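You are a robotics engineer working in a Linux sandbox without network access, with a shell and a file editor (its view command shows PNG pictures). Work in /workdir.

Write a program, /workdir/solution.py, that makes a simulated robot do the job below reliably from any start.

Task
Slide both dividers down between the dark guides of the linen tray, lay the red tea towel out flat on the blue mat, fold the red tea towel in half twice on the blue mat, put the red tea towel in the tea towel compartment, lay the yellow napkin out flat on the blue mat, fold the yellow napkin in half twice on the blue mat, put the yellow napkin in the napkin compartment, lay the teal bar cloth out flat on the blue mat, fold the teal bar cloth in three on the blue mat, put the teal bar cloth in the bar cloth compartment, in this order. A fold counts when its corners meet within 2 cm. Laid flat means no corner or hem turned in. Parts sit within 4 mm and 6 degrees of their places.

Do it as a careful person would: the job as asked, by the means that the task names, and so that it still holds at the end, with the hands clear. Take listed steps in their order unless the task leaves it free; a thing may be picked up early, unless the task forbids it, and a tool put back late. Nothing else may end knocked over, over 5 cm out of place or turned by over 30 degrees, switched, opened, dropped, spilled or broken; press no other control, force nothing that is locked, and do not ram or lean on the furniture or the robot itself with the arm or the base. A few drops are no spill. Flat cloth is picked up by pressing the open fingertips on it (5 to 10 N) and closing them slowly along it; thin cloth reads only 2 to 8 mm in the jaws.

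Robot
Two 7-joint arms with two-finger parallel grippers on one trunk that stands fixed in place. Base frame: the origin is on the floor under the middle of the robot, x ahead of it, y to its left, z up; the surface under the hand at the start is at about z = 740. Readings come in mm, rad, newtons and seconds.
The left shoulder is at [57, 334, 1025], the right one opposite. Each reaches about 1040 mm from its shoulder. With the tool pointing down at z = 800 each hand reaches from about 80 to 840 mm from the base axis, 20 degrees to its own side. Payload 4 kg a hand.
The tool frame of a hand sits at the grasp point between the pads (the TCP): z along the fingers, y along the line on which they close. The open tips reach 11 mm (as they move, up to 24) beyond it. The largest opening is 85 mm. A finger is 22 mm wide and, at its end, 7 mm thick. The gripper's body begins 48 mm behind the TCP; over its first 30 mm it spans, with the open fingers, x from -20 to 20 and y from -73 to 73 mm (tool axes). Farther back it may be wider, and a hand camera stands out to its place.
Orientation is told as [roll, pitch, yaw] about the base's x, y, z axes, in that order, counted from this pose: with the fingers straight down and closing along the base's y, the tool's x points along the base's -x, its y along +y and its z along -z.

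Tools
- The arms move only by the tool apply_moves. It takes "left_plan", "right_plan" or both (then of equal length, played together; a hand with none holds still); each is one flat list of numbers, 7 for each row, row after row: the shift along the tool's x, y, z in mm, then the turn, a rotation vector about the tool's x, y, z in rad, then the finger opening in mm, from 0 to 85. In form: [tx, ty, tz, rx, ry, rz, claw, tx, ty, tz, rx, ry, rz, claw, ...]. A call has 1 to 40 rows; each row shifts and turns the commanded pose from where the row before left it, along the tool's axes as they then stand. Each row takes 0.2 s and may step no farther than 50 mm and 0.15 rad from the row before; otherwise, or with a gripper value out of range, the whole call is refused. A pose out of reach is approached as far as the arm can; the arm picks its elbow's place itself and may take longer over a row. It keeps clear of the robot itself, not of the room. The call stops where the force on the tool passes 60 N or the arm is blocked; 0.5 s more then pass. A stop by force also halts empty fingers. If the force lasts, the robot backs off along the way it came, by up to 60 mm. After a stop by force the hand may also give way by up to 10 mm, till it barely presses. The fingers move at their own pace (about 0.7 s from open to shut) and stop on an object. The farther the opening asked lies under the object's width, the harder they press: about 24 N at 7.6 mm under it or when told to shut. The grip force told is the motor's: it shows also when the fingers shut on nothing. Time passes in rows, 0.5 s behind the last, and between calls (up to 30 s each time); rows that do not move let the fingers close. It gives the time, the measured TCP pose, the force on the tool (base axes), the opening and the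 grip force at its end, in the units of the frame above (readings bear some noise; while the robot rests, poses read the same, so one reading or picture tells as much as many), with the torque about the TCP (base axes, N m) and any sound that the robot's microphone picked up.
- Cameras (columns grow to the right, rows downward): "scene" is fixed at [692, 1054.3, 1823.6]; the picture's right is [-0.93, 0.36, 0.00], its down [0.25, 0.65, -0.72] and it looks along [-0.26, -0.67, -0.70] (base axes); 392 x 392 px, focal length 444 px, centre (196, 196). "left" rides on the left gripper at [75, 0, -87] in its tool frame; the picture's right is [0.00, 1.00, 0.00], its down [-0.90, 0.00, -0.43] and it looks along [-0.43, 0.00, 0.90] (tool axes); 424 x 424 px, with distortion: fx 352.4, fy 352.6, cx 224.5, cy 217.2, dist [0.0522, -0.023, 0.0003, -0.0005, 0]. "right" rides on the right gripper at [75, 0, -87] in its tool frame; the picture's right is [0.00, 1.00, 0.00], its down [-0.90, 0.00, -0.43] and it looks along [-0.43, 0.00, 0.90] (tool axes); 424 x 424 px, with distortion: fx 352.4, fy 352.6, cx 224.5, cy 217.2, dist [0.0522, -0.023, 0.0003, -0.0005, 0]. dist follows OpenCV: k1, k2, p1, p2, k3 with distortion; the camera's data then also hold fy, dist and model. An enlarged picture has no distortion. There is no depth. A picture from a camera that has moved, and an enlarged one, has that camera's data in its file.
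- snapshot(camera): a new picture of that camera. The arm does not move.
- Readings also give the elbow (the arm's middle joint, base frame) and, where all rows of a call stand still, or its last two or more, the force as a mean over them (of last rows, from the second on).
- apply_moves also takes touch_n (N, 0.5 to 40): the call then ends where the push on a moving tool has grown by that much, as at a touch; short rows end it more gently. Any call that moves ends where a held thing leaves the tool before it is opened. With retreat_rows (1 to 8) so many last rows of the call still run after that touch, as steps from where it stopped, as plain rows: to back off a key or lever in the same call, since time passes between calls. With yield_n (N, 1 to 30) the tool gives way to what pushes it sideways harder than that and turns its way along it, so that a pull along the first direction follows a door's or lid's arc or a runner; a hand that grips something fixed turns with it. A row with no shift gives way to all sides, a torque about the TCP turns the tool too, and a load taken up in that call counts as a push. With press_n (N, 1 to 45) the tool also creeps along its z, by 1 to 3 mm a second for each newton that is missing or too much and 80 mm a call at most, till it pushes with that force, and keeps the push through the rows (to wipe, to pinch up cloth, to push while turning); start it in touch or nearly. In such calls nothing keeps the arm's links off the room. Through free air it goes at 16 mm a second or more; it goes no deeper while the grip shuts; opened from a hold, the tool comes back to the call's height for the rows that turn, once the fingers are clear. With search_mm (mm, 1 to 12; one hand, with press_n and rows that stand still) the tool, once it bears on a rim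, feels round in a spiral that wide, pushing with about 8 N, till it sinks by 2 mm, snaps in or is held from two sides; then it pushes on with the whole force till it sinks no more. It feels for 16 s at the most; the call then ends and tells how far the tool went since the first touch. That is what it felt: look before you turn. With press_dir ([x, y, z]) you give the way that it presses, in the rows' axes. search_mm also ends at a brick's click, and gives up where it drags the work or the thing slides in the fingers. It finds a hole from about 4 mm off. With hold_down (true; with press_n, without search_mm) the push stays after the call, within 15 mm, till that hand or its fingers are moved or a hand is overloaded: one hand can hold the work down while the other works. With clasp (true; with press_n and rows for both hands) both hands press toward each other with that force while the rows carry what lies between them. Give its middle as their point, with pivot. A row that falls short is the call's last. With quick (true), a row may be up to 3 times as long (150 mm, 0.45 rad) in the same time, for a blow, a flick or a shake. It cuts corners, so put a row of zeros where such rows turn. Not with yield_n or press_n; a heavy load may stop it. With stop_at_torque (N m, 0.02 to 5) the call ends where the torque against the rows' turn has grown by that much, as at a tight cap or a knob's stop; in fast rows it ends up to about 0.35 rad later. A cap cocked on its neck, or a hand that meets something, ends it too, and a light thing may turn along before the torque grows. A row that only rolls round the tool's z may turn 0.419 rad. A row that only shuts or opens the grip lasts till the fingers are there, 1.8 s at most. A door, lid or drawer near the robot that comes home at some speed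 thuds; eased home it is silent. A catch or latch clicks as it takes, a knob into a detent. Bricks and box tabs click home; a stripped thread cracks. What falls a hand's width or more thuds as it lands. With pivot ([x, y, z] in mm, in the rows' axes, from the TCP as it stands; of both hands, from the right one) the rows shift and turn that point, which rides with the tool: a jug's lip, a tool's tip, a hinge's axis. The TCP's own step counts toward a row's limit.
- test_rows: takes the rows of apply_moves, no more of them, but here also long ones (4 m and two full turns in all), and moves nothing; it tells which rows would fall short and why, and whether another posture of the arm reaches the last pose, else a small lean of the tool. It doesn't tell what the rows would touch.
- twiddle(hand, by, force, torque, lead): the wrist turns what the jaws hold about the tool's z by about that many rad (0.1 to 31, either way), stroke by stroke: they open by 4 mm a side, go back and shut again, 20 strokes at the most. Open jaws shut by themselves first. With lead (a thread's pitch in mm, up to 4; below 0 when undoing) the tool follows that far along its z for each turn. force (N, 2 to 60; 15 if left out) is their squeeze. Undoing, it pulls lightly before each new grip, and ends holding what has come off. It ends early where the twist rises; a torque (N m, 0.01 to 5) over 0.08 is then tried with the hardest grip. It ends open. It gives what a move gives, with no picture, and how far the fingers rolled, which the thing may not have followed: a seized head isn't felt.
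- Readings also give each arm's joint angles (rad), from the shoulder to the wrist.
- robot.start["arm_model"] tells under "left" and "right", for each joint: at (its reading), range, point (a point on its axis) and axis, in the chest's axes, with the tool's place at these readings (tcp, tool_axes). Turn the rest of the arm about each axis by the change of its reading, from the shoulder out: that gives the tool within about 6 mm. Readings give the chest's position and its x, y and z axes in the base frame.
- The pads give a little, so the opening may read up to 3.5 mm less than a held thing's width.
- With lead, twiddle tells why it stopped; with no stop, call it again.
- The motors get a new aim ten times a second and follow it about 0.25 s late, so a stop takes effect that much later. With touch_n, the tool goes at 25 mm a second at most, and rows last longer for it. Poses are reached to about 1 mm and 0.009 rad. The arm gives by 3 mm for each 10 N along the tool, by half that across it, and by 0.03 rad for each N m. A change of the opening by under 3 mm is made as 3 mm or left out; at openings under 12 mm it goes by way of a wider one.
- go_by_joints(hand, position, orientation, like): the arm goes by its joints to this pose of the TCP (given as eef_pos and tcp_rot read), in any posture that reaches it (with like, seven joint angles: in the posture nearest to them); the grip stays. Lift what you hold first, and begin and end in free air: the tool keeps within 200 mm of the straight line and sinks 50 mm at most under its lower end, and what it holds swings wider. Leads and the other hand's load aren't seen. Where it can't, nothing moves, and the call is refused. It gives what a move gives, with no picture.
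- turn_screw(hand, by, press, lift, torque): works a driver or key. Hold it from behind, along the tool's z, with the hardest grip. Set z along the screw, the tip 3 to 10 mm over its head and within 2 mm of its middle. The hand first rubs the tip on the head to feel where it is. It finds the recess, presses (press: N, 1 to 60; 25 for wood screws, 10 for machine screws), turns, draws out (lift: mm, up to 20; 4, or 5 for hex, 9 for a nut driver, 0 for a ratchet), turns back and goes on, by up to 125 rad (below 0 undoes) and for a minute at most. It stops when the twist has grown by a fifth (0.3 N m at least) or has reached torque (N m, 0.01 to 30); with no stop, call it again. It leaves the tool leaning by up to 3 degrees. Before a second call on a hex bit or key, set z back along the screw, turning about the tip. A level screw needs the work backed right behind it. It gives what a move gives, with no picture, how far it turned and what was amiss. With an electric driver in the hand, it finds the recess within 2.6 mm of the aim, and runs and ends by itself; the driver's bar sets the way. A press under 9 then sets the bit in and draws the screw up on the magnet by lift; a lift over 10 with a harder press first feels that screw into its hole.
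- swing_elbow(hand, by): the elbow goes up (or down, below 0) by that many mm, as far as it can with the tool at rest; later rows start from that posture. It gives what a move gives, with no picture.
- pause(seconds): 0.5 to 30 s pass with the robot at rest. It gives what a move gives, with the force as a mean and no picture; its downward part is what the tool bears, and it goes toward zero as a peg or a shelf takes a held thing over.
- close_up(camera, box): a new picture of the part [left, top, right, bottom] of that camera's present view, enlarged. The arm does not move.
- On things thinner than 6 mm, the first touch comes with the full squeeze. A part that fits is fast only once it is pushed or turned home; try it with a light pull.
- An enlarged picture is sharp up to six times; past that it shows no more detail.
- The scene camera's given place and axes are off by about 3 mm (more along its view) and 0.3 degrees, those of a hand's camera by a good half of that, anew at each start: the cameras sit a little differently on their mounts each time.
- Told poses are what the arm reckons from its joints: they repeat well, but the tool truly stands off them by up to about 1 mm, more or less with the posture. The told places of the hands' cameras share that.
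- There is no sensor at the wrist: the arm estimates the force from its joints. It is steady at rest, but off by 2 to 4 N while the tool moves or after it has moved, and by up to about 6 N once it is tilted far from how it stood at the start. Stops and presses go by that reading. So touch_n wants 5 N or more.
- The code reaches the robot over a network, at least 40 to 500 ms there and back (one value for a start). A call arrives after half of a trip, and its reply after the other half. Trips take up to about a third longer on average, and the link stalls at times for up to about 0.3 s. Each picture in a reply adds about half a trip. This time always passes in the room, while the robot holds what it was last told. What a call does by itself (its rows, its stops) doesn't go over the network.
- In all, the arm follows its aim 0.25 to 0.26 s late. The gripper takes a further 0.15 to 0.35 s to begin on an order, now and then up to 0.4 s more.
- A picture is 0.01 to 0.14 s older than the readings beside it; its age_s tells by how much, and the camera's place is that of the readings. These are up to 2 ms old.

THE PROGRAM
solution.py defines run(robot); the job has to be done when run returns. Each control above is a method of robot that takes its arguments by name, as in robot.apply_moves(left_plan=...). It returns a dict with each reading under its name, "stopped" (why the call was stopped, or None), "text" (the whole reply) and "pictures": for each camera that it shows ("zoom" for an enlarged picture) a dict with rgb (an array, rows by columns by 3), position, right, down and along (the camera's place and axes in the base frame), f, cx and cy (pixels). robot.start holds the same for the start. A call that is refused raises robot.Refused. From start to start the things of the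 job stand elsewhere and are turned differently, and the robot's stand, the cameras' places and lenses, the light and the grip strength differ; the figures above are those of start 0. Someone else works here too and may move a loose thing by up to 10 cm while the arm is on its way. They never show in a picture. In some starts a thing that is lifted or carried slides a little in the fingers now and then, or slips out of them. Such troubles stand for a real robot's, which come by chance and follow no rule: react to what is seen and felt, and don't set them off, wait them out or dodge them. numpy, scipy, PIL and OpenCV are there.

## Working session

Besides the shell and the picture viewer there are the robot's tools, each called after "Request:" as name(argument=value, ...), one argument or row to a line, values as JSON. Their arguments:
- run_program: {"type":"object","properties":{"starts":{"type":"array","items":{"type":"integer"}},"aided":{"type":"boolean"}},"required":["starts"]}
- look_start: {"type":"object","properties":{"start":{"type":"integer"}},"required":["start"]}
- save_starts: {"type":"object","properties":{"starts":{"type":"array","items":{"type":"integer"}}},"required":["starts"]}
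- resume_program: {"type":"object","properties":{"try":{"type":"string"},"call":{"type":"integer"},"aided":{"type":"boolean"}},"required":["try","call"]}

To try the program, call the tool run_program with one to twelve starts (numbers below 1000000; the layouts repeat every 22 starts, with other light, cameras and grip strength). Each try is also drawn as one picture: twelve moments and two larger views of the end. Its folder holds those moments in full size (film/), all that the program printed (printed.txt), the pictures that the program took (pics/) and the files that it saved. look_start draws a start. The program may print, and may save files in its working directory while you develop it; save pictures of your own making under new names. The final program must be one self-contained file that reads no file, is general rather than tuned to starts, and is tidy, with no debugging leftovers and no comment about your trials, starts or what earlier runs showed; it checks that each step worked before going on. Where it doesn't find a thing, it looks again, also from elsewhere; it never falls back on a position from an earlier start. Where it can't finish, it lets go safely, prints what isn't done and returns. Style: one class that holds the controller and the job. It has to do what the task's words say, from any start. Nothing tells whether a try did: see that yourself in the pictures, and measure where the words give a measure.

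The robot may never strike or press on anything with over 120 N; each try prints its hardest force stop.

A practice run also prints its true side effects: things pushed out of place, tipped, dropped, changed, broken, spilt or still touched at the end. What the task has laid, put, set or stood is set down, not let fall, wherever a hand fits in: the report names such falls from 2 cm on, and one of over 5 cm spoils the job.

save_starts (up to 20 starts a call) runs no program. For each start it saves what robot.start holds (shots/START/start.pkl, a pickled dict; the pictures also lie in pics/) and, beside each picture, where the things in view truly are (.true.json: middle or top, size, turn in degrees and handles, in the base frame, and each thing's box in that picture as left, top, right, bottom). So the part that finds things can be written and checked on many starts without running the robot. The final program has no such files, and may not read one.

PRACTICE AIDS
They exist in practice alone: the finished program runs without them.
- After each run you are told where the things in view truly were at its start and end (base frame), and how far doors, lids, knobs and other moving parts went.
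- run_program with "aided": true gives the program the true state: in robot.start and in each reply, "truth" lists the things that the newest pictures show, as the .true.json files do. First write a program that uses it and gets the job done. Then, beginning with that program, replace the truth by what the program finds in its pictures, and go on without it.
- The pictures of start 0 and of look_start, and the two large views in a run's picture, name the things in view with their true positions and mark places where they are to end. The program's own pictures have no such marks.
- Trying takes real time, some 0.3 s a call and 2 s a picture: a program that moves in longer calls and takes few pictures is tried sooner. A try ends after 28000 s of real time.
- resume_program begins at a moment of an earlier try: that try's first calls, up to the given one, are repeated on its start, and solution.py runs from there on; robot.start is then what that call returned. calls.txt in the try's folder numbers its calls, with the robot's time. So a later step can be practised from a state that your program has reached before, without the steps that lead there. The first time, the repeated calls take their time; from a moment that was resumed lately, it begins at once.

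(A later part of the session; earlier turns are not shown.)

```bash
cd /workdir; cat dev/p4_cloth.py
```

```text
    # ------------------------------------------------------------------ handling cloth

    def work_fingers(self, hands, widths, draws, force):
        """Press the fingertips on the cloth and take them through the widths.

        A hand with a way in `draws` moves so that its finger on that side stays in its place."""
        for _ in range(3):
            now, first = self.poses(hands), min(self.width(hand) for hand in hands)
            path = [{hand: shifted(now[hand], [*draws.get(hand, np.zeros(2)) * (first - width) / 2, tip_rise(first) - tip_rise(width)])
                     for hand in hands} for width in widths]
            downward = {"press_dir": (-axes_of(*now.values())[2]).tolist()} if len(now) == 1 else {}
            if self.play(path, widths, press_n=force, **downward):
                return
            reached = min(self.width(hand) for hand in hands)
            widths = [reached] * 3 + [width for width in widths[:-1] if (width - reached) * (widths[-1] - reached) > 0] + widths[-1:]

    def pinch(self, poses, opening, draws={}, lift=(0, 0, 30), pile=0.0, least=0.6):
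        """Pinch the cloth at the given poses and raise it a little.  True if every hand holds more than `least` of it.

        A hand that has too little tries again with a wider bite."""
        def at(height):
            return {hand: at_height(poses[hand], self.level + height + pile * (height > 10) + 11 * np.sin(np.linalg.norm(poses[hand][4:])) - tip_rise(opening))
                    for hand in empty}

        empty = list(poses)
        if not self.travel(eased(at(65), 20)[0], opening):
            return False
        for _ in range(3):
            if not self.move(at(32), grip=opening):
                break
            self.move(at(7), step=5, touch_n=7)
            if any(self.pose(hand)[2] > pose[2] and self.force(hand)[2] > 4 for hand, pose in at(16).items()):
                break
            self.work_fingers(empty, [opening] * 5 + [*np.arange(opening - 5, 12, -5), 0, 0, 0], draws, 10)
            shut = {hand: at_height(pose, max(pose[2], self.level + 5)) for hand, pose in self.poses(poses).items()}
            if self.holds(poses, least):
                self.move({hand: shifted(pose, lift) for hand, pose in shut.items()})
            empty = [hand for hand in poses if not self.holds([hand], least)]
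            self.hook("pinched", [self.width(hand) for hand in poses])
            if not empty:
                return True
            self.move(shut)
            self.let_go(empty, 18, 30)
            opening = min(opening + 8, 85)
        return False

    def holds(self, hands, least=0.6):
        return all(self.width(hand) > least for hand in hands)

    def let_go(self, hands, opening, rise=60.0):
        self.set_fingers(hands, opening)
        self.nudge(hands, [0, 0, rise], step=30)

    def give_up_hold(self, hands=HANDS):
        """Trail whatever the hands still hold down on the mat, and let go."""
        hands = sorted(hands, key=lambda hand: (self.holds([hand]), self.pose(hand)[2]))
        for hand in hands:
            pose = self.pose(hand)
            if hand == hands[-1] and self.holds([hand]):
                height = pose[2] - self.level
                toward = unit(self.mat - pose[:2]) * min(height, np.linalg.norm(self.mat - pose[:2]) + 60) * (height > 70)
                self.move(eased({hand: pose_at(pose[:2] + toward, self.level + 25, pose[3])})[0], step=30)
            self.set_fingers([hand], 50)
            self.nudge([hand], [0, 0, 30] - 50 * axes_of(self.pose(hand))[:, 2], step=30)
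            self.move({hand: self.rest_pose(hand)})

    def plan_lay(self, holds, inward, span, landings, profile, face=1):
        """A way to lift a cloth by two holds, keep them `span` apart and trail it down, with its cost.

        A hold is a spot and the direction in which the fingers close.  The cloth lies toward `inward`.
        The profile gives the way down as (distance to go, height, lean)."""
        drafts = []
        for (left, right), (trail, end, price) in itertools.product((holds, holds[::-1]), landings):
            line, centre = left[0] - right[0], (left[0] + right[0]) / 2
            outward = -face * np.sign(cross(line, inward)) * normal(line)
            turn = wrapped(bearing(trail) - bearing(outward))
            top, height = end - profile[0][0] * trail, profile[0][1]
            keys = [(centre, 0, 0, np.linalg.norm(line), 0, 20), (centre, 60, 0, span - 3, 0, 4),
                    ((2 * centre + top) / 3, max(height * 0.6, 80), 0.25, span - 3, 0, 1),
                    ((centre + 2 * top) / 3, height * 0.9, 0.65, span - 3, 0, 1), (top, height, 1, span - 3, 0, 1)]
            keys += [(end - back * trail, z, 1, span, lean, 1 if back else 8) for back, z, lean in profile]
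            for yaws in itertools.product(yaws_across("left", *left), yaws_across("right", *right)):
                stations = [({hand: pose_at(middle + SIDE[hand] * apart / 2 * heading(bearing(line) + turn * share),
                                            self.level + z, yaw + turn * share, lean * trail)
                              for hand, yaw in zip(HANDS, yaws)}, rocking) for middle, z, share, apart, lean, rocking in keys]
                drafts.append((stations, price + 0.1 * abs(turn)))
        return best_way(drafts)

    def line_of_hands(self):
        return self.pose("left")[:2] - self.pose("right")[:2]

    def tension(self):
        return (self.force("right") - self.force("left"))[:2] @ unit(self.line_of_hands()) / 2

    def stretch(self, longest):
        """Part the hands till the cloth between them is just taut; gives by how much they have parted."""
        line = self.line_of_hands()
        for _ in range(3 * (self.tension() < 3.5)):
            room = longest - np.linalg.norm(self.line_of_hands())
            parted = {hand: shifted(self.pose(hand), SIDE[hand] * room / 2 * unit(line)) for hand in HANDS}
            if room < 5 or self.move(parted, step=5, touch_n=5) or self.tension() > 1.8 or not self.holds(HANDS):
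                break
        return self.line_of_hands() - line - (1.5 * np.clip(self.tension(), 0, 14) + 2) * unit(line)

    # ------------------------------------------------------------------ spreading
    # The cloth is hung up by a pinch in its middle.  A corner that hangs out is taken flat between the
    # pads, and the free hand runs down its hem to the next corner.  So no corner gets a crease.

    def work_place(self):
        return np.array([self.mat[0], np.clip(0, self.mat[1] - 110, self.mat[1] + 20)])

    def is_free(self, spot):
        """Whether fingers can come down on a spot: on the table or in a compartment, and clear of the divider rest."""
        along, across = (spot - self.tray[:2]) @ box_axes(self.tray)[:2, :2]
        if abs(across) < INSIDE[1] / 2 - 40 and abs(along) < INSIDE[0] / 2 - 40:
            return np.abs(along - np.array(SLOTS)).min() > 40
        return spot[0] > self.mat[0] - MAT_SIZE[0] / 2 - 5 and all(
            depth_in(box, spot) < -28 for box in self.obstacles + [footprint(self.tray, TRAY)])

    def find_cloth(self, colour):
        """The shape of a cloth, wherever it lies."""
        for middle in self.sightings(lambda pic, places: patch_of(pic, colour, places, self.level + 10)[0]):
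            hand = "left" if middle[1] > -100 else "right"
            for _ in range(2):
                self.travel(self.view_poses([hand], middle, 10), 85)
                shape = self.shape_in([self.picture(hand)], colour, middle)
                if shape is None or shape["whole"]:
                    break
                middle = shape["middle"]
            if shape is not None:
                return shape
        raise Stuck(f"the {CLOTHS[colour]['name']} is not to be seen")

    def hang_up(self, shape, colour):
        """Pinch a cloth off its middle, so that one corner hangs lowest, and hold it up over the mat.

        Gives the hand that has it, or None."""
        outline, diagonal, drafts = shape["outline"], np.hypot(*CLOTHS[colour]["size"]), []
        offsets = (outline[::12] - shape["middle"]) * self.random.uniform(0.3, 0.5, (len(outline[::12]), 1))
        spots = shape["middle"] + offsets
        merits = np.array([min(depth_in(outline, spot), 30.) * self.is_free(spot) for spot in spots])
        merits += (merits > 12) * np.linalg.norm(offsets, axis=1) / 2
        for index in [*np.argsort(-merits)[:3], np.argmin(spots[:, 0] + 1000 * (merits <= 12))]:
            for hand, across in itertools.product(HANDS, (AHEAD, LEFTWARD)):
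                for yaw in yaws_across(hand, spots[index], across) if merits[index] > 8 else ():
                    stations = [(pose_at(spots[index], self.level, yaw), 20), (pose_at(spots[index], self.level + 60, yaw), 20),
                                (pose_at((3 * spots[index] + self.work_place()) / 4, self.level + 0.8 * diagonal, yaw), 1),
                                (pose_at(self.work_place(), self.level + min(diagonal, 420), SIDE[hand] * 0.85 * np.pi), 1)]
                    drafts.append(([({hand: pose}, rocking) for pose, rocking in stations], 0.3 * (hand == "right") - merits[index] / 100))
        way, _ = best_way(drafts, 6)
        if way is None:
            raise Stuck(f"the {CLOTHS[colour]['name']} is out of reach")
        (hand,) = way[0]
        self.travel({OTHER[hand]: self.rest_pose(OTHER[hand])})
        return hand if self.pinch(way[0], 44, pile=14) and self.move(*way[2:], step=35) and self.holds([hand]) else None

    def side_view(self, hand, colour, azimuth):
        """Look from the side at a cloth that hangs low over the mat.

        Gives the camera's place; for each downward tip of the outline, the lines of sight to it and
        to its edges; and a test that tells which places the cloth may fill."""
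        axis, out = self.work_place(), heading(azimuth)
        pose = pose_at(axis, self.level + 75, azimuth + SIDE[hand] * np.pi, 0.77 * out)
        self.move(eased({hand: shifted(pose, np.r_[265 * out, 118] - axes_of(pose) @ CAMERA)})[0], grip=85)
        pic = self.picture(hand)
        eye, places = pic["position"], grid((0, self.level + 60), (160, 120))
        xy, z = axis + places[..., :1] * normal(out), places[..., 1]
        behind = lifted(pic, xy, np.minimum(z, eye[2] - 1)[..., None], self.level)
        tint, seen = sample(pic, xy, z)
        seen &= np.linalg.norm(behind - xy, axis=-1) < 750
        maybe, sure = colour_masks(tint, colour)
        hides_mat = self.on_mat(behind, -6) & (tint[..., :2] @ MAT_TINT < 0.55 * MAT_TINT @ MAT_TINT)
        labels, _ = ndimage.label(ndimage.binary_opening(seen & (hides_mat | maybe & (distance_to(sure) < 24)), np.ones((2, 2))))
        parts = np.flatnonzero(np.bincount(labels[sure])[1:] > 40) + 1
        inner, tips = ndimage.binary_erosion(seen, iterations=3), []
        for label in parts:
            outline = outline_of(labels == label, places)
            heights = outline[:, 1] + 1e-6 * np.arange(len(outline))
            for index in np.flatnonzero(heights == ndimage.minimum_filter1d(heights, 31, mode="wrap")):
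                tip, *edges = points = outline[(index + np.array([0, -26, 26])) % len(outline)]
                if inner[tuple(np.round(tip - places[0, 0]).astype(int))] and cross(*(edges - tip)) < 60:
                    tips.append(np.c_[axis + points[:, :1] * normal(out), points[:, 1]] - eye)

        def may_fill(points):
            hits = eye + (points - eye) * ((axis - eye[:2]) @ out) / ((points - eye)[:, :2] @ out)[:, None]
            cells = np.c_[(hits[:, :2] - axis) @ normal(out), hits[:, 2]] - places[0, 0]
            return ndimage.map_coordinates(np.isin(labels, parts) | ~seen, cells.T, order=0, cval=1)

        self.hook("view", eye, tips)
        return eye, sorted(tips, key=lambda sights: sights[0, 2])[:5], may_fill

    def corner_holds(self, hand, colour):
        """The ways to take a corner of the cloth that hangs from the other hand.

        Each tells the holder's yaw that turns the corner's edge to this hand, the spot to take as seen from the
        holder, the hand's roll, the slant of the far hem, a cost, and what share of the fingers may meet cloth."""
        side, holder = SIDE[hand], self.pose(OTHER[hand])
        azimuths = sorted(side * np.array([0.75, 1.3, 1.85]), key=lambda azimuth: abs(azimuth - bearing(self.pose(hand)[4:])))
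        eyes, tips, tests = zip(*[self.side_view(hand, colour, azimuth) for azimuth in azimuths])
        lowest = min([eye[2] + found[0][0, 2] for eye, found in zip(eyes, tips) if found], default=0)
        for sights in itertools.product(*tips):
            tip, miss = meeting_point(eyes, [sight[0] for sight in sights])
            if miss > 4 or tip[2] < self.level + 8:
                continue
            hems, misfit = hems_at(tip, eyes, sights)
            for near, far in (hems, hems[::-1]):
                face, spot = np.cross(near, far), tip + 13 * near + 14 * far
                out = unit(normal(face[:2])) * np.sign(normal(face[:2]) @ (near - far)[:2])
                x, y, _ = axes_of(pose_at(spot, 0, bearing(out) + np.pi, 1.5 * out)).T
                roll = np.clip(np.arctan((face @ x) / (face @ y)), -0.6, 0.6)
                jaws = spot + (JAWS + [0, 0, 12]) @ axes_of(pose_at(spot, 0, bearing(out) + np.pi + roll, 1.5 * out)).T
                risk = np.all([may_fill(jaws) for may_fill in tests], 0).mean()
                cost = miss / 10 + 2 * misfit + 0.7 * far[2] + face[2] ** 2 + (tip[2] - lowest) / 60 + max(0, (holder[:2] - tip[:2]) @ out) / 80
                self.hook("tip", tip, miss, misfit, cost, risk, wrapped(side * 1.35 - bearing(out)))
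                for turn in wrapped(side * 1.35 - bearing(out)) + np.array([0, 2, -2]) * np.pi:
                    if wrist_room(OTHER[hand], shifted(holder, [0, 0, 0, turn])) > 0.25:
                        yield dict(yaw=holder[3] + turn, spot=spun(spot - holder[:3], turn), roll=roll, slant=np.arcsin(far[2]),
                                   cost=cost + 0.05 * abs(turn), risk=risk + 0.1 * (abs(turn) > 0.9))

    def turn_holder(self, holder, z, yaw, rise=0.0):
        """Hold the cloth at a height and a yaw, leaning so that the hand can still go up by `rise`, and let it settle."""
        self.move({holder: at_height(eased({holder: pose_at(self.work_place(), z + rise, yaw)})[0][holder], z)}, step=20)
        self.set_fingers([holder], *[0] * 6)

    def choose_corner(self, hand, colour):
        """Turn the hanging cloth till a corner shows that the fingers can reach freely.

        Gives the best way to take a tip, marked as sure if it is such a corner; None if no tip shows."""
        holder, options, yaws = OTHER[hand], [], []
        for _ in range(5):
            now = self.pose(holder)
            eye, tips, _ = self.side_view(hand, colour, SIDE[hand] * 0.75)
            rise = self.level + 60 - eye[2] - tips[0][0, 2] if tips else -90
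            if abs(rise) < 20 or now[2] + rise < self.level + 130:
                break
            self.turn_holder(holder, now[2] + rise, now[3], 80)
        for look in range(4):
            if yaws:
                unseen = [option for option in options if np.abs(wrapped(option["yaw"] - np.array(yaws))).min() > 0.4]
                if look > 1 and options and min([option["cost"] for option in unseen], default=2) > 1.5:
                    break
                unseen.append(dict(cost=1.9, yaw=SIDE[holder] * (0.2 * np.pi + (abs(yaws[-1]) + 0.9) % (1.5 * np.pi))))
                self.turn_holder(holder, self.pose(holder)[2], min(unseen, key=lambda option: option["cost"])["yaw"], 80)
            if not self.holds([holder]):
                return None
            yaws.append(self.pose(holder)[3])
            options = [option for option in options if abs(wrapped(option["yaw"] - yaws[-1])) > 0.4] + list(self.corner_holds(hand, colour))
            options.sort(key=lambda option: option["cost"] + 3 * option["risk"])
            for option in options:
                if option["risk"] < 0.12 + 0.05 * look and option["cost"] + 3 * option["risk"] < 1.45 + 0.1 * look:
                    return dict(option, sure=True)
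        return dict(options[0], sure=False) if options else None

    def take_tip(self, hand, colour, hold):
        """Take a tip of the cloth that the other hand holds up.  True if the hand has it."""
        holder, out = OTHER[hand], heading(SIDE[hand] * 1.35)
        self.hook("choice", hold)
        pose = pose_at(self.work_place() + hold["spot"][:2], self.level + 150, SIDE[hand] * (1.35 + np.pi) + hold["roll"], 1.5 * out)
        self.move({hand: shifted(pose, [*190 * out, 40])}, grip=38)
        self.turn_holder(holder, pose[2] - hold["spot"][2], hold["yaw"])
        pose[:3], ahead = self.pose(holder)[:3] + hold["spot"], axes_of(pose)[:, 2]
        self.move({hand: shifted(pose, -70 * ahead)}, {hand: shifted(pose, (12 if hold["sure"] else 20) * ahead)}, step=28)
        self.hook("at tip", hand)
        self.set_fingers([hand], 0)
        if not self.holds([hand]):
            self.move({hand: shifted(pose, -150 * ahead)})
        return self.holds([hand])

    def holds_one_layer(self, hand, colour):
        return self.holds([hand]) and self.width(hand) < CLOTHS[colour]["thickness"] + 0.3

    def tracing(self, hand, top, down, back):
        """The level pose of a hand at the hem that hangs from the other one."""
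        lean = np.clip(np.arctan2(down, back), 1.1, 1.38) if down > 150 else 1.38
        return {hand: pose_at(top[:2] + [0, SIDE[hand] * back], top[2] - down, SIDE[hand] * OUTWARD, (0, SIDE[hand] * lean))}

    def presenting(self, hand, colour, lean):
        """The pose from which a hand lets a cloth hang by its corner, with a hem toward the other hand."""
        z = self.level + np.hypot(*CLOTHS[colour]["size"]) + 20
        return eased({hand: pose_at(self.work_place(), z, SIDE[hand] * np.pi / 2, (0, SIDE[hand] * min(lean, 1.2)))}, 5)[0]

    def present(self, holder, colour, lean):
        """Let the cloth hang from one hand, with the other one open and ready beside it."""
        self.grip[OTHER[holder]] = 40
        self.move({**self.presenting(holder, colour, lean), **self.tracing(OTHER[holder], self.presenting(holder, colour, 0)[holder], 100, 190)}, step=30)
        self.set_fingers([holder], *[0] * 5)

    def hand_over(self, hand, colour):
        """Raise the hand that has a corner, rolling it with the cloth while the other one swings round and lets go."""
        other, side = OTHER[hand], SIDE[hand]
        low, high, top = self.pose(hand), self.pose(other), self.presenting(hand, colour, 0)[hand]
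        way = []
        for share in (1 / 3, 2 / 3, 1):
            pose = low + share * (pose_at(top, top[2], top[3] + side * (np.pi - 2.1), (0, side * 1.4)) - low)
            apart = min(np.linalg.norm(high[:3] - low[:3]) * (1 - 0.25 * share), 330 - 130 * share)
            swung = pose[:3] + [-apart * np.sin(2.1 * share), -35 * side * share, apart * np.cos(2.1 * share)]
            way.append(eased({hand: pose, other: np.r_[swung, high[3:]]})[0])
        if not self.move(*way, step=30):
            return False
        self.set_fingers([other], 50)
        self.nudge([other], [0, -side * 120, 30])
        return self.holds([hand])

    def trace_hem(self, hand, colour, lengths, held, lean):
        """Run loose jaws down the hem from the other hand, which has `held` of it, and take the next corner.

        Whether the hem is still between the pads is felt by shutting them.  They back away from it till they
        lose it, and so learn where to take it near its edge.  Gives which of the lengths it has, or None."""
        holder, gap = OTHER[hand], CLOTHS[colour]["thickness"] + 7
        self.present(holder, colour, lean)
        top = self.pose(holder)

        def at(along, back):
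            return self.tracing(hand, top, np.sqrt(along ** 2 - back ** 2), back)

        def slide(*stations):
            path = [self.poses([hand])] + self.path_through(stations, 18)
            self.play(path + path[-1:] * 4, [gap] * (len(path) + 3) + [0])
            self.hook("slid", hand)
            return self.holds([hand]) and self.width(hand) < gap - 2

        def slide_from_top(end, back, bow=8):
            self.move(self.tracing(hand, top, top[2] - self.pose(hand)[2], 170), self.tracing(hand, top, 30, 90), grip=40)
            self.move(at(30, -4), step=20)
            self.hook("enter", hand)
            return slide(at(end / 2, back / 2 - bow), at(end, back))

        length, end = lengths[0], lengths[0] - held - 20
        back = next((back for back in (0.3 * end - 40, 0.2 * end - 50) if self.holds([holder]) and slide_from_top(end, back)), None)
        if back is None:
            return None
        if lengths[-1] > length and slide(at(end + lengths[-1] - length, back + 16)):
            length, end, back = lengths[-1], end + lengths[-1] - length, back + 16
        if self.holds([hand]) or slide_from_top(end, back):
            while back < 150 and slide(at(end - 50, back - 8), at(end, back + 14)):
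                back += 14
        taken = any(slide_from_top(end, back - margin, bow) and self.holds_one_layer(hand, colour) for margin, bow in ((6, 10), (16, 20)))
        return length if taken else None

    def lay_out(self, tracer, colour, slant):
        """Draw the hem between the hands level and taut, trail the cloth down on the mat and let go.

        The hands lean far out at first, so that the pull goes through the very hem.  Then they tilt forward:
        as the hem goes slack, it falls away from the cloth.  The first corner lands as it lies in the jaws."""
        holder, now, (width, depth) = OTHER[tracer], self.poses(), CLOTHS[colour]["size"]
        span, room = np.linalg.norm(now[holder][:3] - now[tracer][:3]), max(MAT_SIZE[1] - width - 40, 0) / 2
        end = self.mat + [depth - 176, np.clip(60 - self.mat[1], 0, room)]
        cramped = {"left": 0, "right": np.interp(end[1] - width / 2 - footprint(self.tray, TRAY)[:, 1].max(), [80, 200], [0.45, 0])}
        wide = {holder: 1.45, tracer: max(slant, 0) + 0.5}
        low = {holder: 1.45, tracer: 0.45 - cramped[tracer]}
        aside = SIDE[holder] * (np.pi / 2 + 0.85 * np.clip(slant, 0, 0.9))
        landing = np.r_[aside + SIDE[holder] * np.pi / 2, (1 - cramped[holder]) * heading(aside)]

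        def station(to_go, z, span, tilt, leans, swing=np.pi / 2, landed=0.0):
            half = span / 2 * np.array([0, SIDE[holder] * np.sin(swing), np.cos(swing)])
            poses = {hand: shifted(tilted(pose_at(end - [to_go, 0], self.level + z, SIDE[hand] * yaw, (0, SIDE[hand] * leans[hand])), tilt), way * half)
                     for hand, yaw, way in ((holder, np.pi / 2, 1), (tracer, OUTWARD, -1))}
            poses[holder][3:] += landed * (landing - poses[holder][3:])
            return eased(poses)[0]

        def taut():
            return np.linalg.norm(self.line_of_hands() + self.stretch(width - 5))

        height = (now[holder][2] + now[tracer][2]) / 2 - self.level
        if not self.move(station(depth / 2, height + 10, span - 8, 0, {holder: 1.3, tracer: 1.3}, 0.8),
                         station(depth / 2, depth + 30, span - 8, 0, wide), step=30):
            return False
        span = taut()
        self.hook("taut", span)
        if not (self.holds(HANDS) and self.move(station(depth / 2 + 30, depth + 30, span, 0.8, wide), station(depth + 35, depth + 20, span - 2, 0.8, low), step=30)):
            return False
        span = taut()
        self.hook("taut", span)
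        way = [station(to_go, 18 + share * (depth - 36), span + 5 * landed, 0.7, low, landed=landed)
               for to_go, share, landed in ((depth + 20, 1, 0), (0.66 * depth + 28, 0.66, 0.4), (0.33 * depth + 30, 0.3, 0.8), (25, 0.04, 1), (0, 0, 1))]
        if not (self.holds(HANDS) and self.move(*way, step=30)):
            return False
        self.hook("down")
        self.set_fingers(HANDS, 21)
        drawn = shifted(self.pose(holder), [34, SIDE[holder] * (28 - 45 * cramped[holder]), 8])
        self.move({**station(-52, 16, span, 0.5, low, landed=1), holder: drawn},
                  {**station(-58, 80, span, 0.3, low, landed=1), holder: shifted(drawn, [0, 0, 70])}, step=20)
        return True

    def open_in_air(self, shape, colour):
        """Take a cloth up, get hold of both ends of a long hem and lay it down by these.

        A hold that proves not to be on a corner still serves to hang the cloth anew, with another tip lowest."""
        holder = self.hang_up(shape, colour)
        for _ in range(4):
            hold = holder and self.choose_corner(OTHER[holder], colour)
            if hold is None:
                return False
            if not self.take_tip(OTHER[holder], colour, hold):
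                continue
            lengths, slant = sorted(set(CLOTHS[colour]["size"])), hold["slant"]
            while True:
                holder, length = OTHER[holder], None
                if not self.hand_over(holder, colour):
                    return False
                sure = hold["sure"] and self.holds_one_layer(holder, colour)
                for lean, held in ((0.55, 26), (0.25, 46)) * sure:
                    length = self.trace_hem(OTHER[holder], colour, lengths, held, slant + lean)
                    if length is not None or not self.holds([holder]):
                        break
                if length is None or not self.holds(HANDS):
                    break
                if length == lengths[-1]:
                    if self.lay_out(OTHER[holder], colour, slant):
                        return True
                    break
                lengths, slant = lengths[1:], 0
            holder = next((hand for hand in (holder, OTHER[holder]) if self.holds([hand])), None)
            if holder is None:
                return False
            self.present(holder, colour, 0)
            self.turn_holder(holder, self.pose(holder)[2], SIDE[holder] * 0.85 * np.pi, 80)
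        return False
```

```bash
cd /workdir; cat dev/dbg.py; cat dev/sum2.sh
```

```text
"""Logging wrapper around the job class (development only)."""
import os, time, pickle, traceback, functools
import numpy as np
import job
from job import *
np.set_printoptions(precision=2, suppress=True, linewidth=200)
def short(v):
        if 'outline' in v: return f"<shape area {v['area']} whole {v['whole']} mid {np.round(v['middle'])}>"
        if 'rgb' in v: return '<pic>'
        return '{' + ', '.join(f'{k}: {short(x)}' for k, x in v.items()) + '}'
    if isinstance(v, (list, tuple)): return '[' + ', '.join(short(x) for x in v[:8]) + ']'
    if isinstance(v, (float, np.floating)): return f'{v:.2f}'
    return str(v)
class Spy:
    def __init__(s, robot, owner): s._r = robot; s._o = owner; s.start = robot.start; s.Refused = robot.Refused; s.calls = 0
    def __getattr__(s, name):
        f = getattr(s._r, name)
        def call(**kw):
            s.calls += 1
            try: r = f(**kw)
            except s.Refused as e:
                s._o.log('REFUSED', name, e); raise
            if r.get('pictures') and r.get('truth'): s._o.truth = r['truth']
            if name not in ('snapshot', 'close_up'):
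                notes = [l[:170] for l in r['text'].split('\n') if not l.startswith(('left_', 'right_', 'time_s', 'chest', 'every row')) and 'joints allow' not in l]
                n = max([len(kw.get(h + '_plan', [])) // 7 for h in HANDS])
                hs = [h for h in HANDS if h + '_plan' in kw or kw.get('hand') == h]
                st = [f"{h[0]}{np.round(r[h + '_eef_pos']).astype(int)} w{r[h + '_gripper_width']} F{np.round(r[h + '_force'], 1)} j{np.round(r[h + '_joint angles'], 1)}" for h in hs if h + '_eef_pos' in r]
                if 'time_s' in r: s._o.now = r['time_s']
                s._o.log('    .', name[:5], n, {k: v for k, v in kw.items() if k in ('touch_n', 'press_n', 'quick', 'yield_n', 'search_mm')} or '', *st, *notes)
            return r
        return call
TRACE = "choose_corner take_tip do_cloth is_put_away hang_up take_corner hand_over trace_hem lay_out open_in_air find_cloth scoop lift_in_half fold_end_over fold_in_three carry_strip slide carry find_mat fetch drag_out lay_by_two stretch pinch look_at_mat spread fold fold_over give_up_hold put_away fit_divider tray_at dividers_in take_divider stand_divider turn_on_edge slide_in is_seated tray_has_moved".split()
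class Debug(LinenJob):
    def __init__(s, robot):
        s.t0 = time.time(); s.now = 0; s.truth = robot.start.get('truth'); s.nshot = 0; s.depth = 0; s.stack = []
        super().__init__(Spy(robot, s))
        for name in dir(LinenJob):
            if name in TRACE: setattr(s, name, s.traced(name, getattr(s, name)))
    def traced(s, name, f):
        def g(*a, **k):
            s.log('>', name, *[short(x[0] if isinstance(x, list) and x and isinstance(x[0], dict) else x) for x in a]); s.stack.append(name)
            try: r = f(*a, **k)
            finally: s.stack.pop()
            if name == 'look_at_mat' and r:
                s.log('  T', s.true(a[0], True))
                with open(f'look{s.nshot:03d}.pkl', 'wb') as fh: pickle.dump(dict(colour=a[0], shape={k: v for k, v in r.items() if k != 'pic'}, truth=s.true(a[0]), level=s.level, mat=s.mat, shots=(s.nshot - 1, s.nshot)), fh)
            if name == 'look_at_mat' and r:
                q, m = quad_of(r['outline']); s.log('  Q', np.round(q).astype(int).tolist(), 'sides', np.round(np.linalg.norm(q - np.roll(q, 1, 0), axis=1)), 'misfit %.1f' % m, 'blunt', np.array([np.linalg.norm(r['outline'] - c, axis=1).min() for c in q]).round(1))
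            elif r is not None: s.log('<', name, short(r))
            return r
        return g
    def true(s, name, brief=False):
        r = [t for t in s.truth or [] if name in t['name']]
        if not r: return None
        return (r[0].get('lies_open'), r[0].get('top_z'), np.array(r[0]['own_corners']).astype(int).tolist()) if brief else r[0]
    def log(s, *a):
        with open('log.txt', 'a') as f: print(f"[{getattr(getattr(s, 'robot', None), 'calls', 0):3d} {s.now:5.0f} {time.time() - s.t0:4.0f}]", *a, file=f)
    def develop(s, pic, camera):
        out = super().develop(pic, camera); s.nshot += 1
        with open(f"shot{s.nshot:03d}_{s.stack[-1] if s.stack else ''}.pkl", 'wb') as f:
            pickle.dump(dict(pic={k: v for k, v in out.items() if k != 'tint'}, truth=s.truth, level=s.level, mat=s.mat, pose={h: s.pose(h) for h in HANDS}), f)
        return out
def start_number(): return int(os.getcwd().split('start')[-1].split('_')[0])
def guarded(c, f):
    try: f()
    except Exception as e:
        c.log('EXC', traceback.format_exc()); print('EXC', repr(e))

def save_state(c):
    with open('state.pkl', 'wb') as f: pickle.dump({k: getattr(c, k) for k in ('mat', 'mat_turn', 'level', 'mount', 'tray', 'obstacles')}, f)
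def load_state(c, run):
    c.__dict__.update({k: v for k, v in pickle.load(open(f'/workdir/runs/{run}/state.pkl', 'rb')).items() if k != 'tray_in_scene'}); c.tray_as_shown = c.tray

def peek(c, tag, cams):
    import cv2
    ims = []
    for cam in cams:
        r = c.robot.snapshot(camera=cam); ims.append(cv2.resize(r['pictures'][cam]['rgb'], (424, 424)))
    c.npeek = getattr(c, 'npeek', 0) + 1
    if len(cams) == 1 and cams[0] in HANDS:
        p = r['pictures'][cams[0]]; u = np.array([p['right'][2], p['down'][2]])
        if np.linalg.norm(u) > .45: ims = [np.ascontiguousarray(np.rot90(ims[0], int(np.round(np.arctan2(u[0], -u[1]) / (np.pi / 2)))))]
    im = np.clip(np.vstack(ims) * 1.3, 0, 255).astype(np.uint8); cv2.putText(im, tag, (5, 20), 0, .7, (255, 255, 255), 2)
    cv2.imwrite(f'peek{c.npeek:02d}.png', im[..., ::-1])

def zoom(c, hand, P, tag, half=55, yaw=None, lean=0.5, height=60):
    """Close look at point P from a slant."""
    import cv2
    yaw = SIDE[hand] * OUTWARD if yaw is None else yaw
    cam = -heading(yaw)
    pose = pose_at(np.asarray(P[:2]) + cam * 75, c.level + height, yaw, lean * cam)
    c.travel(eased({hand: pose})[0], 85)
    r = c.robot.snapshot(camera=hand); pic = r['pictures'][hand]
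    u = project(pic, np.array([P[0], P[1], c.level + 5.]))
    s = half * pic['f'] / np.linalg.norm(pic['position'] - [P[0], P[1], c.level])
    M = np.array([[2 * s / 424, 0, u[0] - s], [0, 2 * s / 424, u[1] - s]])
    im = cv2.warpAffine(pic['rgb'], M, (424, 424), flags=cv2.WARP_INVERSE_MAP | cv2.INTER_CUBIC)
    c.npeek = getattr(c, 'npeek', 0) + 1
    im = np.clip(im * 1.3, 0, 255).astype(np.uint8); cv2.putText(im, tag, (5, 25), 0, .9, (255, 255, 255), 2)
    cv2.imwrite(f'peek{c.npeek:02d}.png', im[..., ::-1])
def corners(c, colour, cam='scene'):
    c.robot.snapshot(camera=cam); return np.array(c.true(colour)['own_corners'])
def shear(q):
    a = q[1] - q[0] + q[2] - q[3]; b = q[3] - q[0] + q[2] - q[1]; return np.degrees(np.arcsin(unit(a[:2]) @ unit(b[:2])))
def report(c, colour, tag):
    s = c.look_at_mat(colour); T = c.true(colour); P = np.array(T['own_corners']); q = quad_of(s['outline'])[0]
    d = np.linalg.norm(P[:, None, :2] - P[None, :, :2], axis=2)
    c.log('RES', tag, P.astype(int).tolist(), 'top', T['top_z'], 'open', T['lies_open'], 'shear %.1f' % shear(q) if T['lies_open'] > .7 else np.sort(d + 999 * np.eye(4), 1)[:, 0].round() if T['lies_open'] > .4 else d.max().round())
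    return q
def pk(c, colour, tag, cams=HANDS): peek(c, tag, cams); c.log('PK', tag, c.true(colour, True), c.width('left'), c.width('right'))
X, Y = np.array([1., 0]), np.array([0, 1.])
def truth_setup(c, robot):
    def rect(t): return cv2.boxPoints((tuple(t['centre'][:2]), tuple(t['size'][:2]), t['yaw']))
    T = {t['name']: t for t in robot.start['truth']}
    c.obstacles = [rect(T[k]) for k in ('divider rest',) if k in T] + [rect(t) for t in robot.start['truth'] if t['name'] == 'bamboo divider']
    for h in HANDS: c.take_posture(h)
    c.find_mat(); c.tray = c.tray_as_shown = np.r_[c.mat + [85, -420], 764, 0, 0, 0]; save_state(c)
def final(c, colour):
    c.travel(c.view_poses(['right'], c.compartment(colour), 30, 200), 85); pk(c, colour, 'view', ['right'])
    P = np.array(c.true(colour)['own_corners']); c.log('RES put', P.astype(int).tolist(), np.linalg.norm(P[:, None, :2] - P[None, :, :2], axis=2).max().round(), np.linalg.norm(P[:, None] - P[None], axis=2).max().round())
def hooks(c, colour, tags):
    def hook(tag):
        step = c.stack[0] if c.stack else ''
        if (step, tag) in tags or tag in tags: pk(c, colour, step[:5] + ' ' + tag, ['right' if step == 'carry' else 'left'])
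        return True
    c.hook = hook

def local(c, hand):
    P = np.array(c.true(c.colour)['own_corners']); p = c.pose(hand); L = (P - p[:3]) @ axes_of(p); k = np.linalg.norm(L, axis=1).argmin()
    return f"{hand[0]} w{c.width(hand)} c{k} {np.round(L[k]).astype(int).tolist()}"
def air_hooks(c, colour, peeks=('at tip', 'enter', 'down')):
    c.colour = colour
    def hook(tag, *a):
        if tag == 'view':
            with open(f'view{c.nshot:03d}.pkl', 'wb') as f: pickle.dump(a, f)
        elif tag == 'tip':
            P = np.array(c.true(colour)['own_corners']); k = np.linalg.norm(P - a[0], axis=1).argmin()
            c.log('RES tip', a[0].round(), 'c%d' % k, 'err', (a[0] - P[k]).round(), 'miss %.1f mf %.2f cost %.2f risk %.2f turn %.2f' % a[1:], 'z', np.sort(P[:, 2]).round())
        elif tag == 'choice': c.log('RES', tag, *[short(x) for x in a])
        elif tag == 'taut': peek(c, tag, HANDS); c.log('RES taut', short(a[0]), *[local(c, h) for h in HANDS])
        elif tag in ('at tip', 'slid', 'enter', 'over', 'down'):
            cam = a[0] if a else 'scene'
            if tag in peeks: peek(c, tag, [cam])
            elif tag == 'slid':
                c.log('RES slid', c.width(cam), round(c.pose(cam)[1] - c.pose(OTHER[cam])[1])); return True
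            else: return True
            c.log('RES', tag, *[local(c, h) for h in (HANDS if tag in ('down', 'over') else [OTHER[cam]] if tag == 'enter' else [cam])], c.true(colour, True))
        return True
    c.hook = hook


class TimeUp(Exception): pass
def flow_hooks(c, limit, peeks=('at tip', 'down', 'in', 'end')):
    """Hooks for whole-flow batches; no new spreading attempt begins after the limit."""
    def spread_of(P, pairs=False):
        d = np.linalg.norm(P[:, None, :2] - P[None, :, :2], axis=2)
        return np.sort(d + 999 * np.eye(4), 1)[:, 0].round() if pairs else d.max().round()
    def hook(tag, *a):
        colour = c.colour
        if tag == 'view':
            with open(f'view{c.nshot:03d}.pkl', 'wb') as f: pickle.dump(a, f)
        elif tag == 'tip':
            P = np.array(c.true(colour)['own_corners']); k = np.linalg.norm(P - a[0], axis=1).argmin()
            c.log('tip', a[0].round(), 'c%d' % k, 'err', (a[0] - P[k]).round(), 'miss %.1f mf %.2f cost %.2f risk %.2f turn %.2f' % a[1:], 'z', np.sort(P[:, 2]).round())
        elif tag in ('choice', 'flaws', 'pinched'): c.log('RES', tag, *[short(x) for x in a])
        elif tag == 'taut': c.log('RES taut', short(a[0]))
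        elif tag == 'slid': c.log('slid', c.width(a[0]), round(c.pose(a[0])[1] - c.pose(OTHER[a[0]])[1]))
        elif tag == 'ends': c.log('RES ends', *[short(np.round(x).astype(int).tolist()) for x in a], c.true(colour, True))
        elif tag == 'held': c.log('RES held', a[0], c.width(a[0]), c.reading[a[0] + '_grasp_force'])
        elif tag == 'put':
            P = np.array(c.true(colour)['own_corners']); c.log('RES put', colour, *[short(x) for x in a], c.true(colour, True), 'spread', spread_of(P))
        elif tag == 'stage':
            T = c.true(colour); P = np.array(T['own_corners']) if T else np.zeros((4, 3))
            c.log('RES stage', colour, a[0] if a[1] is not None else 'none', c.true(colour, True), 'pairs', spread_of(P, True), 'spread', spread_of(P))
        if tag in peeks and c.truth is not None:
            step = c.stack[-1] if tag != 'in' else c.stack[-2]
            cams = [a[0]] if a else HANDS if tag == 'down' else ['right' if step == 'carry' else 'left']
            for cam in cams: peek(c, f'{step[:7]} {tag}', [cam])
            c.log('PK', c.npeek, step, tag, *[local(c, h) for h in cams], c.true(colour, True))
        return True
    c.hook = hook
    inner, do = c.open_in_air, c.do_cloth
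    def open_in_air(shape, colour):
        if c.now > limit: raise TimeUp
        return inner(shape, colour)
    def do_cloth(colour):
        c.colour = colour; return do(colour)
    c.open_in_air, c.do_cloth = open_in_air, do_cloth

def counter(name='/workdir/dev/count.txt'):
    n = int(open(name).read()) if os.path.exists(name) else 0
    open(name, 'w').write(str(n + 1)); return n
def watch_pinch(c, cam):
    inner = c.work_fingers
    def work_fingers(*a):
        inner(*a); peek(c, 'pinched', [cam]); c.log('PK', c.npeek, 'pinched', c.width(OTHER[cam]), c.true(c.colour, True))
    c.work_fingers = work_fingers

def drop_test(c, n, by_truth=True):
    """Let one divider fall into the tray on purpose, to practise getting it out."""
    rng = np.random.default_rng(n); inner, look, state = c.slide_in, c.dividers_in_tray, dict(calls=0)
    def views(tag):
        c.stack.append(tag); c.tray_views()
        for shift, yaw in ((-40, -OUTWARD), (40, np.pi - OUTWARD)):
            c.travel(eased({"right": pose_at(c.tray[:2] + [0, shift], c.level + 400, yaw)})[0], 85); c.picture("right")
        c.stack.pop()
    def slide_in(hold, seat, yaw):
        state['calls'] += 1
        if state['calls'] != 1 + n % 2: return inner(hold, seat, yaw)
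        off = np.r_[rng.uniform(-25, 25), [0, 5, -8, 25, 60, 12][n // 2 % 6], 85]
        c.bring_divider('right', hold, seat + off, yaw + rng.normal(0, 0.06)); c.set_fingers(['right'], 9, 9, 30); c.nudge(['right'], [0, 0, 50]); c.grip['right'] = 0; c.set_fingers(['right'], 0)
        return False
    def dividers_in_tray():
        if by_truth: views('fallen')
        found = look(); box = None
        for t in c.truth:
            if t['name'] == 'bamboo divider' and depth_in(footprint(c.tray, TRAY), t['centre'][:2]) > 0 and (t['tilt'] > 10 or min(abs(t['centre'][0] - c.in_tray(s, 0)[0]) for s in SLOTS) > 4 or t['centre'][2] > 771):
                yaw = np.radians(t['yaw']); way = np.sign(heading(yaw) @ (np.array(t['centre'][:2]) - c.tray[:2]))
                box = np.r_[t['centre'], yaw, -way * np.arcsin(max(np.ptp(t['foot_top_z']) - (6 if t['tilt'] > 45 else 40), 0) / 277), np.pi / 2 * (t['tilt'] > 45)]
                c.log('RES fallen', t)
        c.log('RES found', found, 'true', box); save_state(c)
        return ([] if box is None else [box]) if by_truth else found
    if by_truth: views('empty')
    c.slide_in, c.dividers_in_tray = slide_in, dividers_in_tray
#!/bin/bash
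# sum2.sh RUN starts... : compact flow summary
r=$1; shift
for n in "$@"; do echo "=== $n"; python3 - /workdir/runs/${r}_start$n/log.txt <<'PY'
import sys, re
out = []; on = False; fl = ''
for l in open(sys.argv[1]):
    m = re.match(r'\[ *(\d+) +(\d+) +\d+\] (.*)', l)
    if not m: continue
    c, t, s = m.groups()
    if s.startswith('> do_cloth'): on = True; out.append(f'\n{t} {s[11:]}:')
    if not on: continue
    if s.startswith('> open_in_air'): out.append(f'\n  [{c}/{t}] air')
    elif s.startswith('< hang_up'): out.append('hang' + s[10])
    elif s.startswith('RES choice'): out.append('tip' + ('!' if 'sure: True' in s else '?'))
    elif s.startswith('< take_tip False'): out.append('MISS')
    elif s.startswith('< hand_over False'): out.append('OVERFAIL')
    elif s.startswith('> trace_hem'): out.append('tr')
    elif s.startswith('< trace_hem'): out[-1] += '=' + s[12:15]
    elif s.startswith('< lay_out'): out.append('lay' + s[10])
    elif s.startswith('> give_up'): out.append('giveup')
    elif 'left the tool' in s: out.append('LEFT')
    elif s.startswith('RES flaws'): fl += s[10:].replace(' ', '')
    elif s.startswith('RES stage'):
        w = s.split(); out.append(f"\n     [{c}/{t}] S{w[3]} {w[4][1:-1]} {fl} {s[s.index('pairs'):]}"); fl = ''
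    elif s.startswith('RES pinched'): out.append('p' + s[12:].replace(' ', ''))
    elif s.startswith('RES held'): out.append('held' + s.split()[3])
    elif s.startswith('> slide '): out.append('slide')
    elif s.startswith('RES put'): out.append('PUT ' + s[s.index('['):s.index(']') + 1] + ' ' + s[s.index('spread'):])
    elif s.startswith(('EXC', 'REFUSED', 'RES time')): out.append(s[:80])
print(' '.join(out))
PY
done
```

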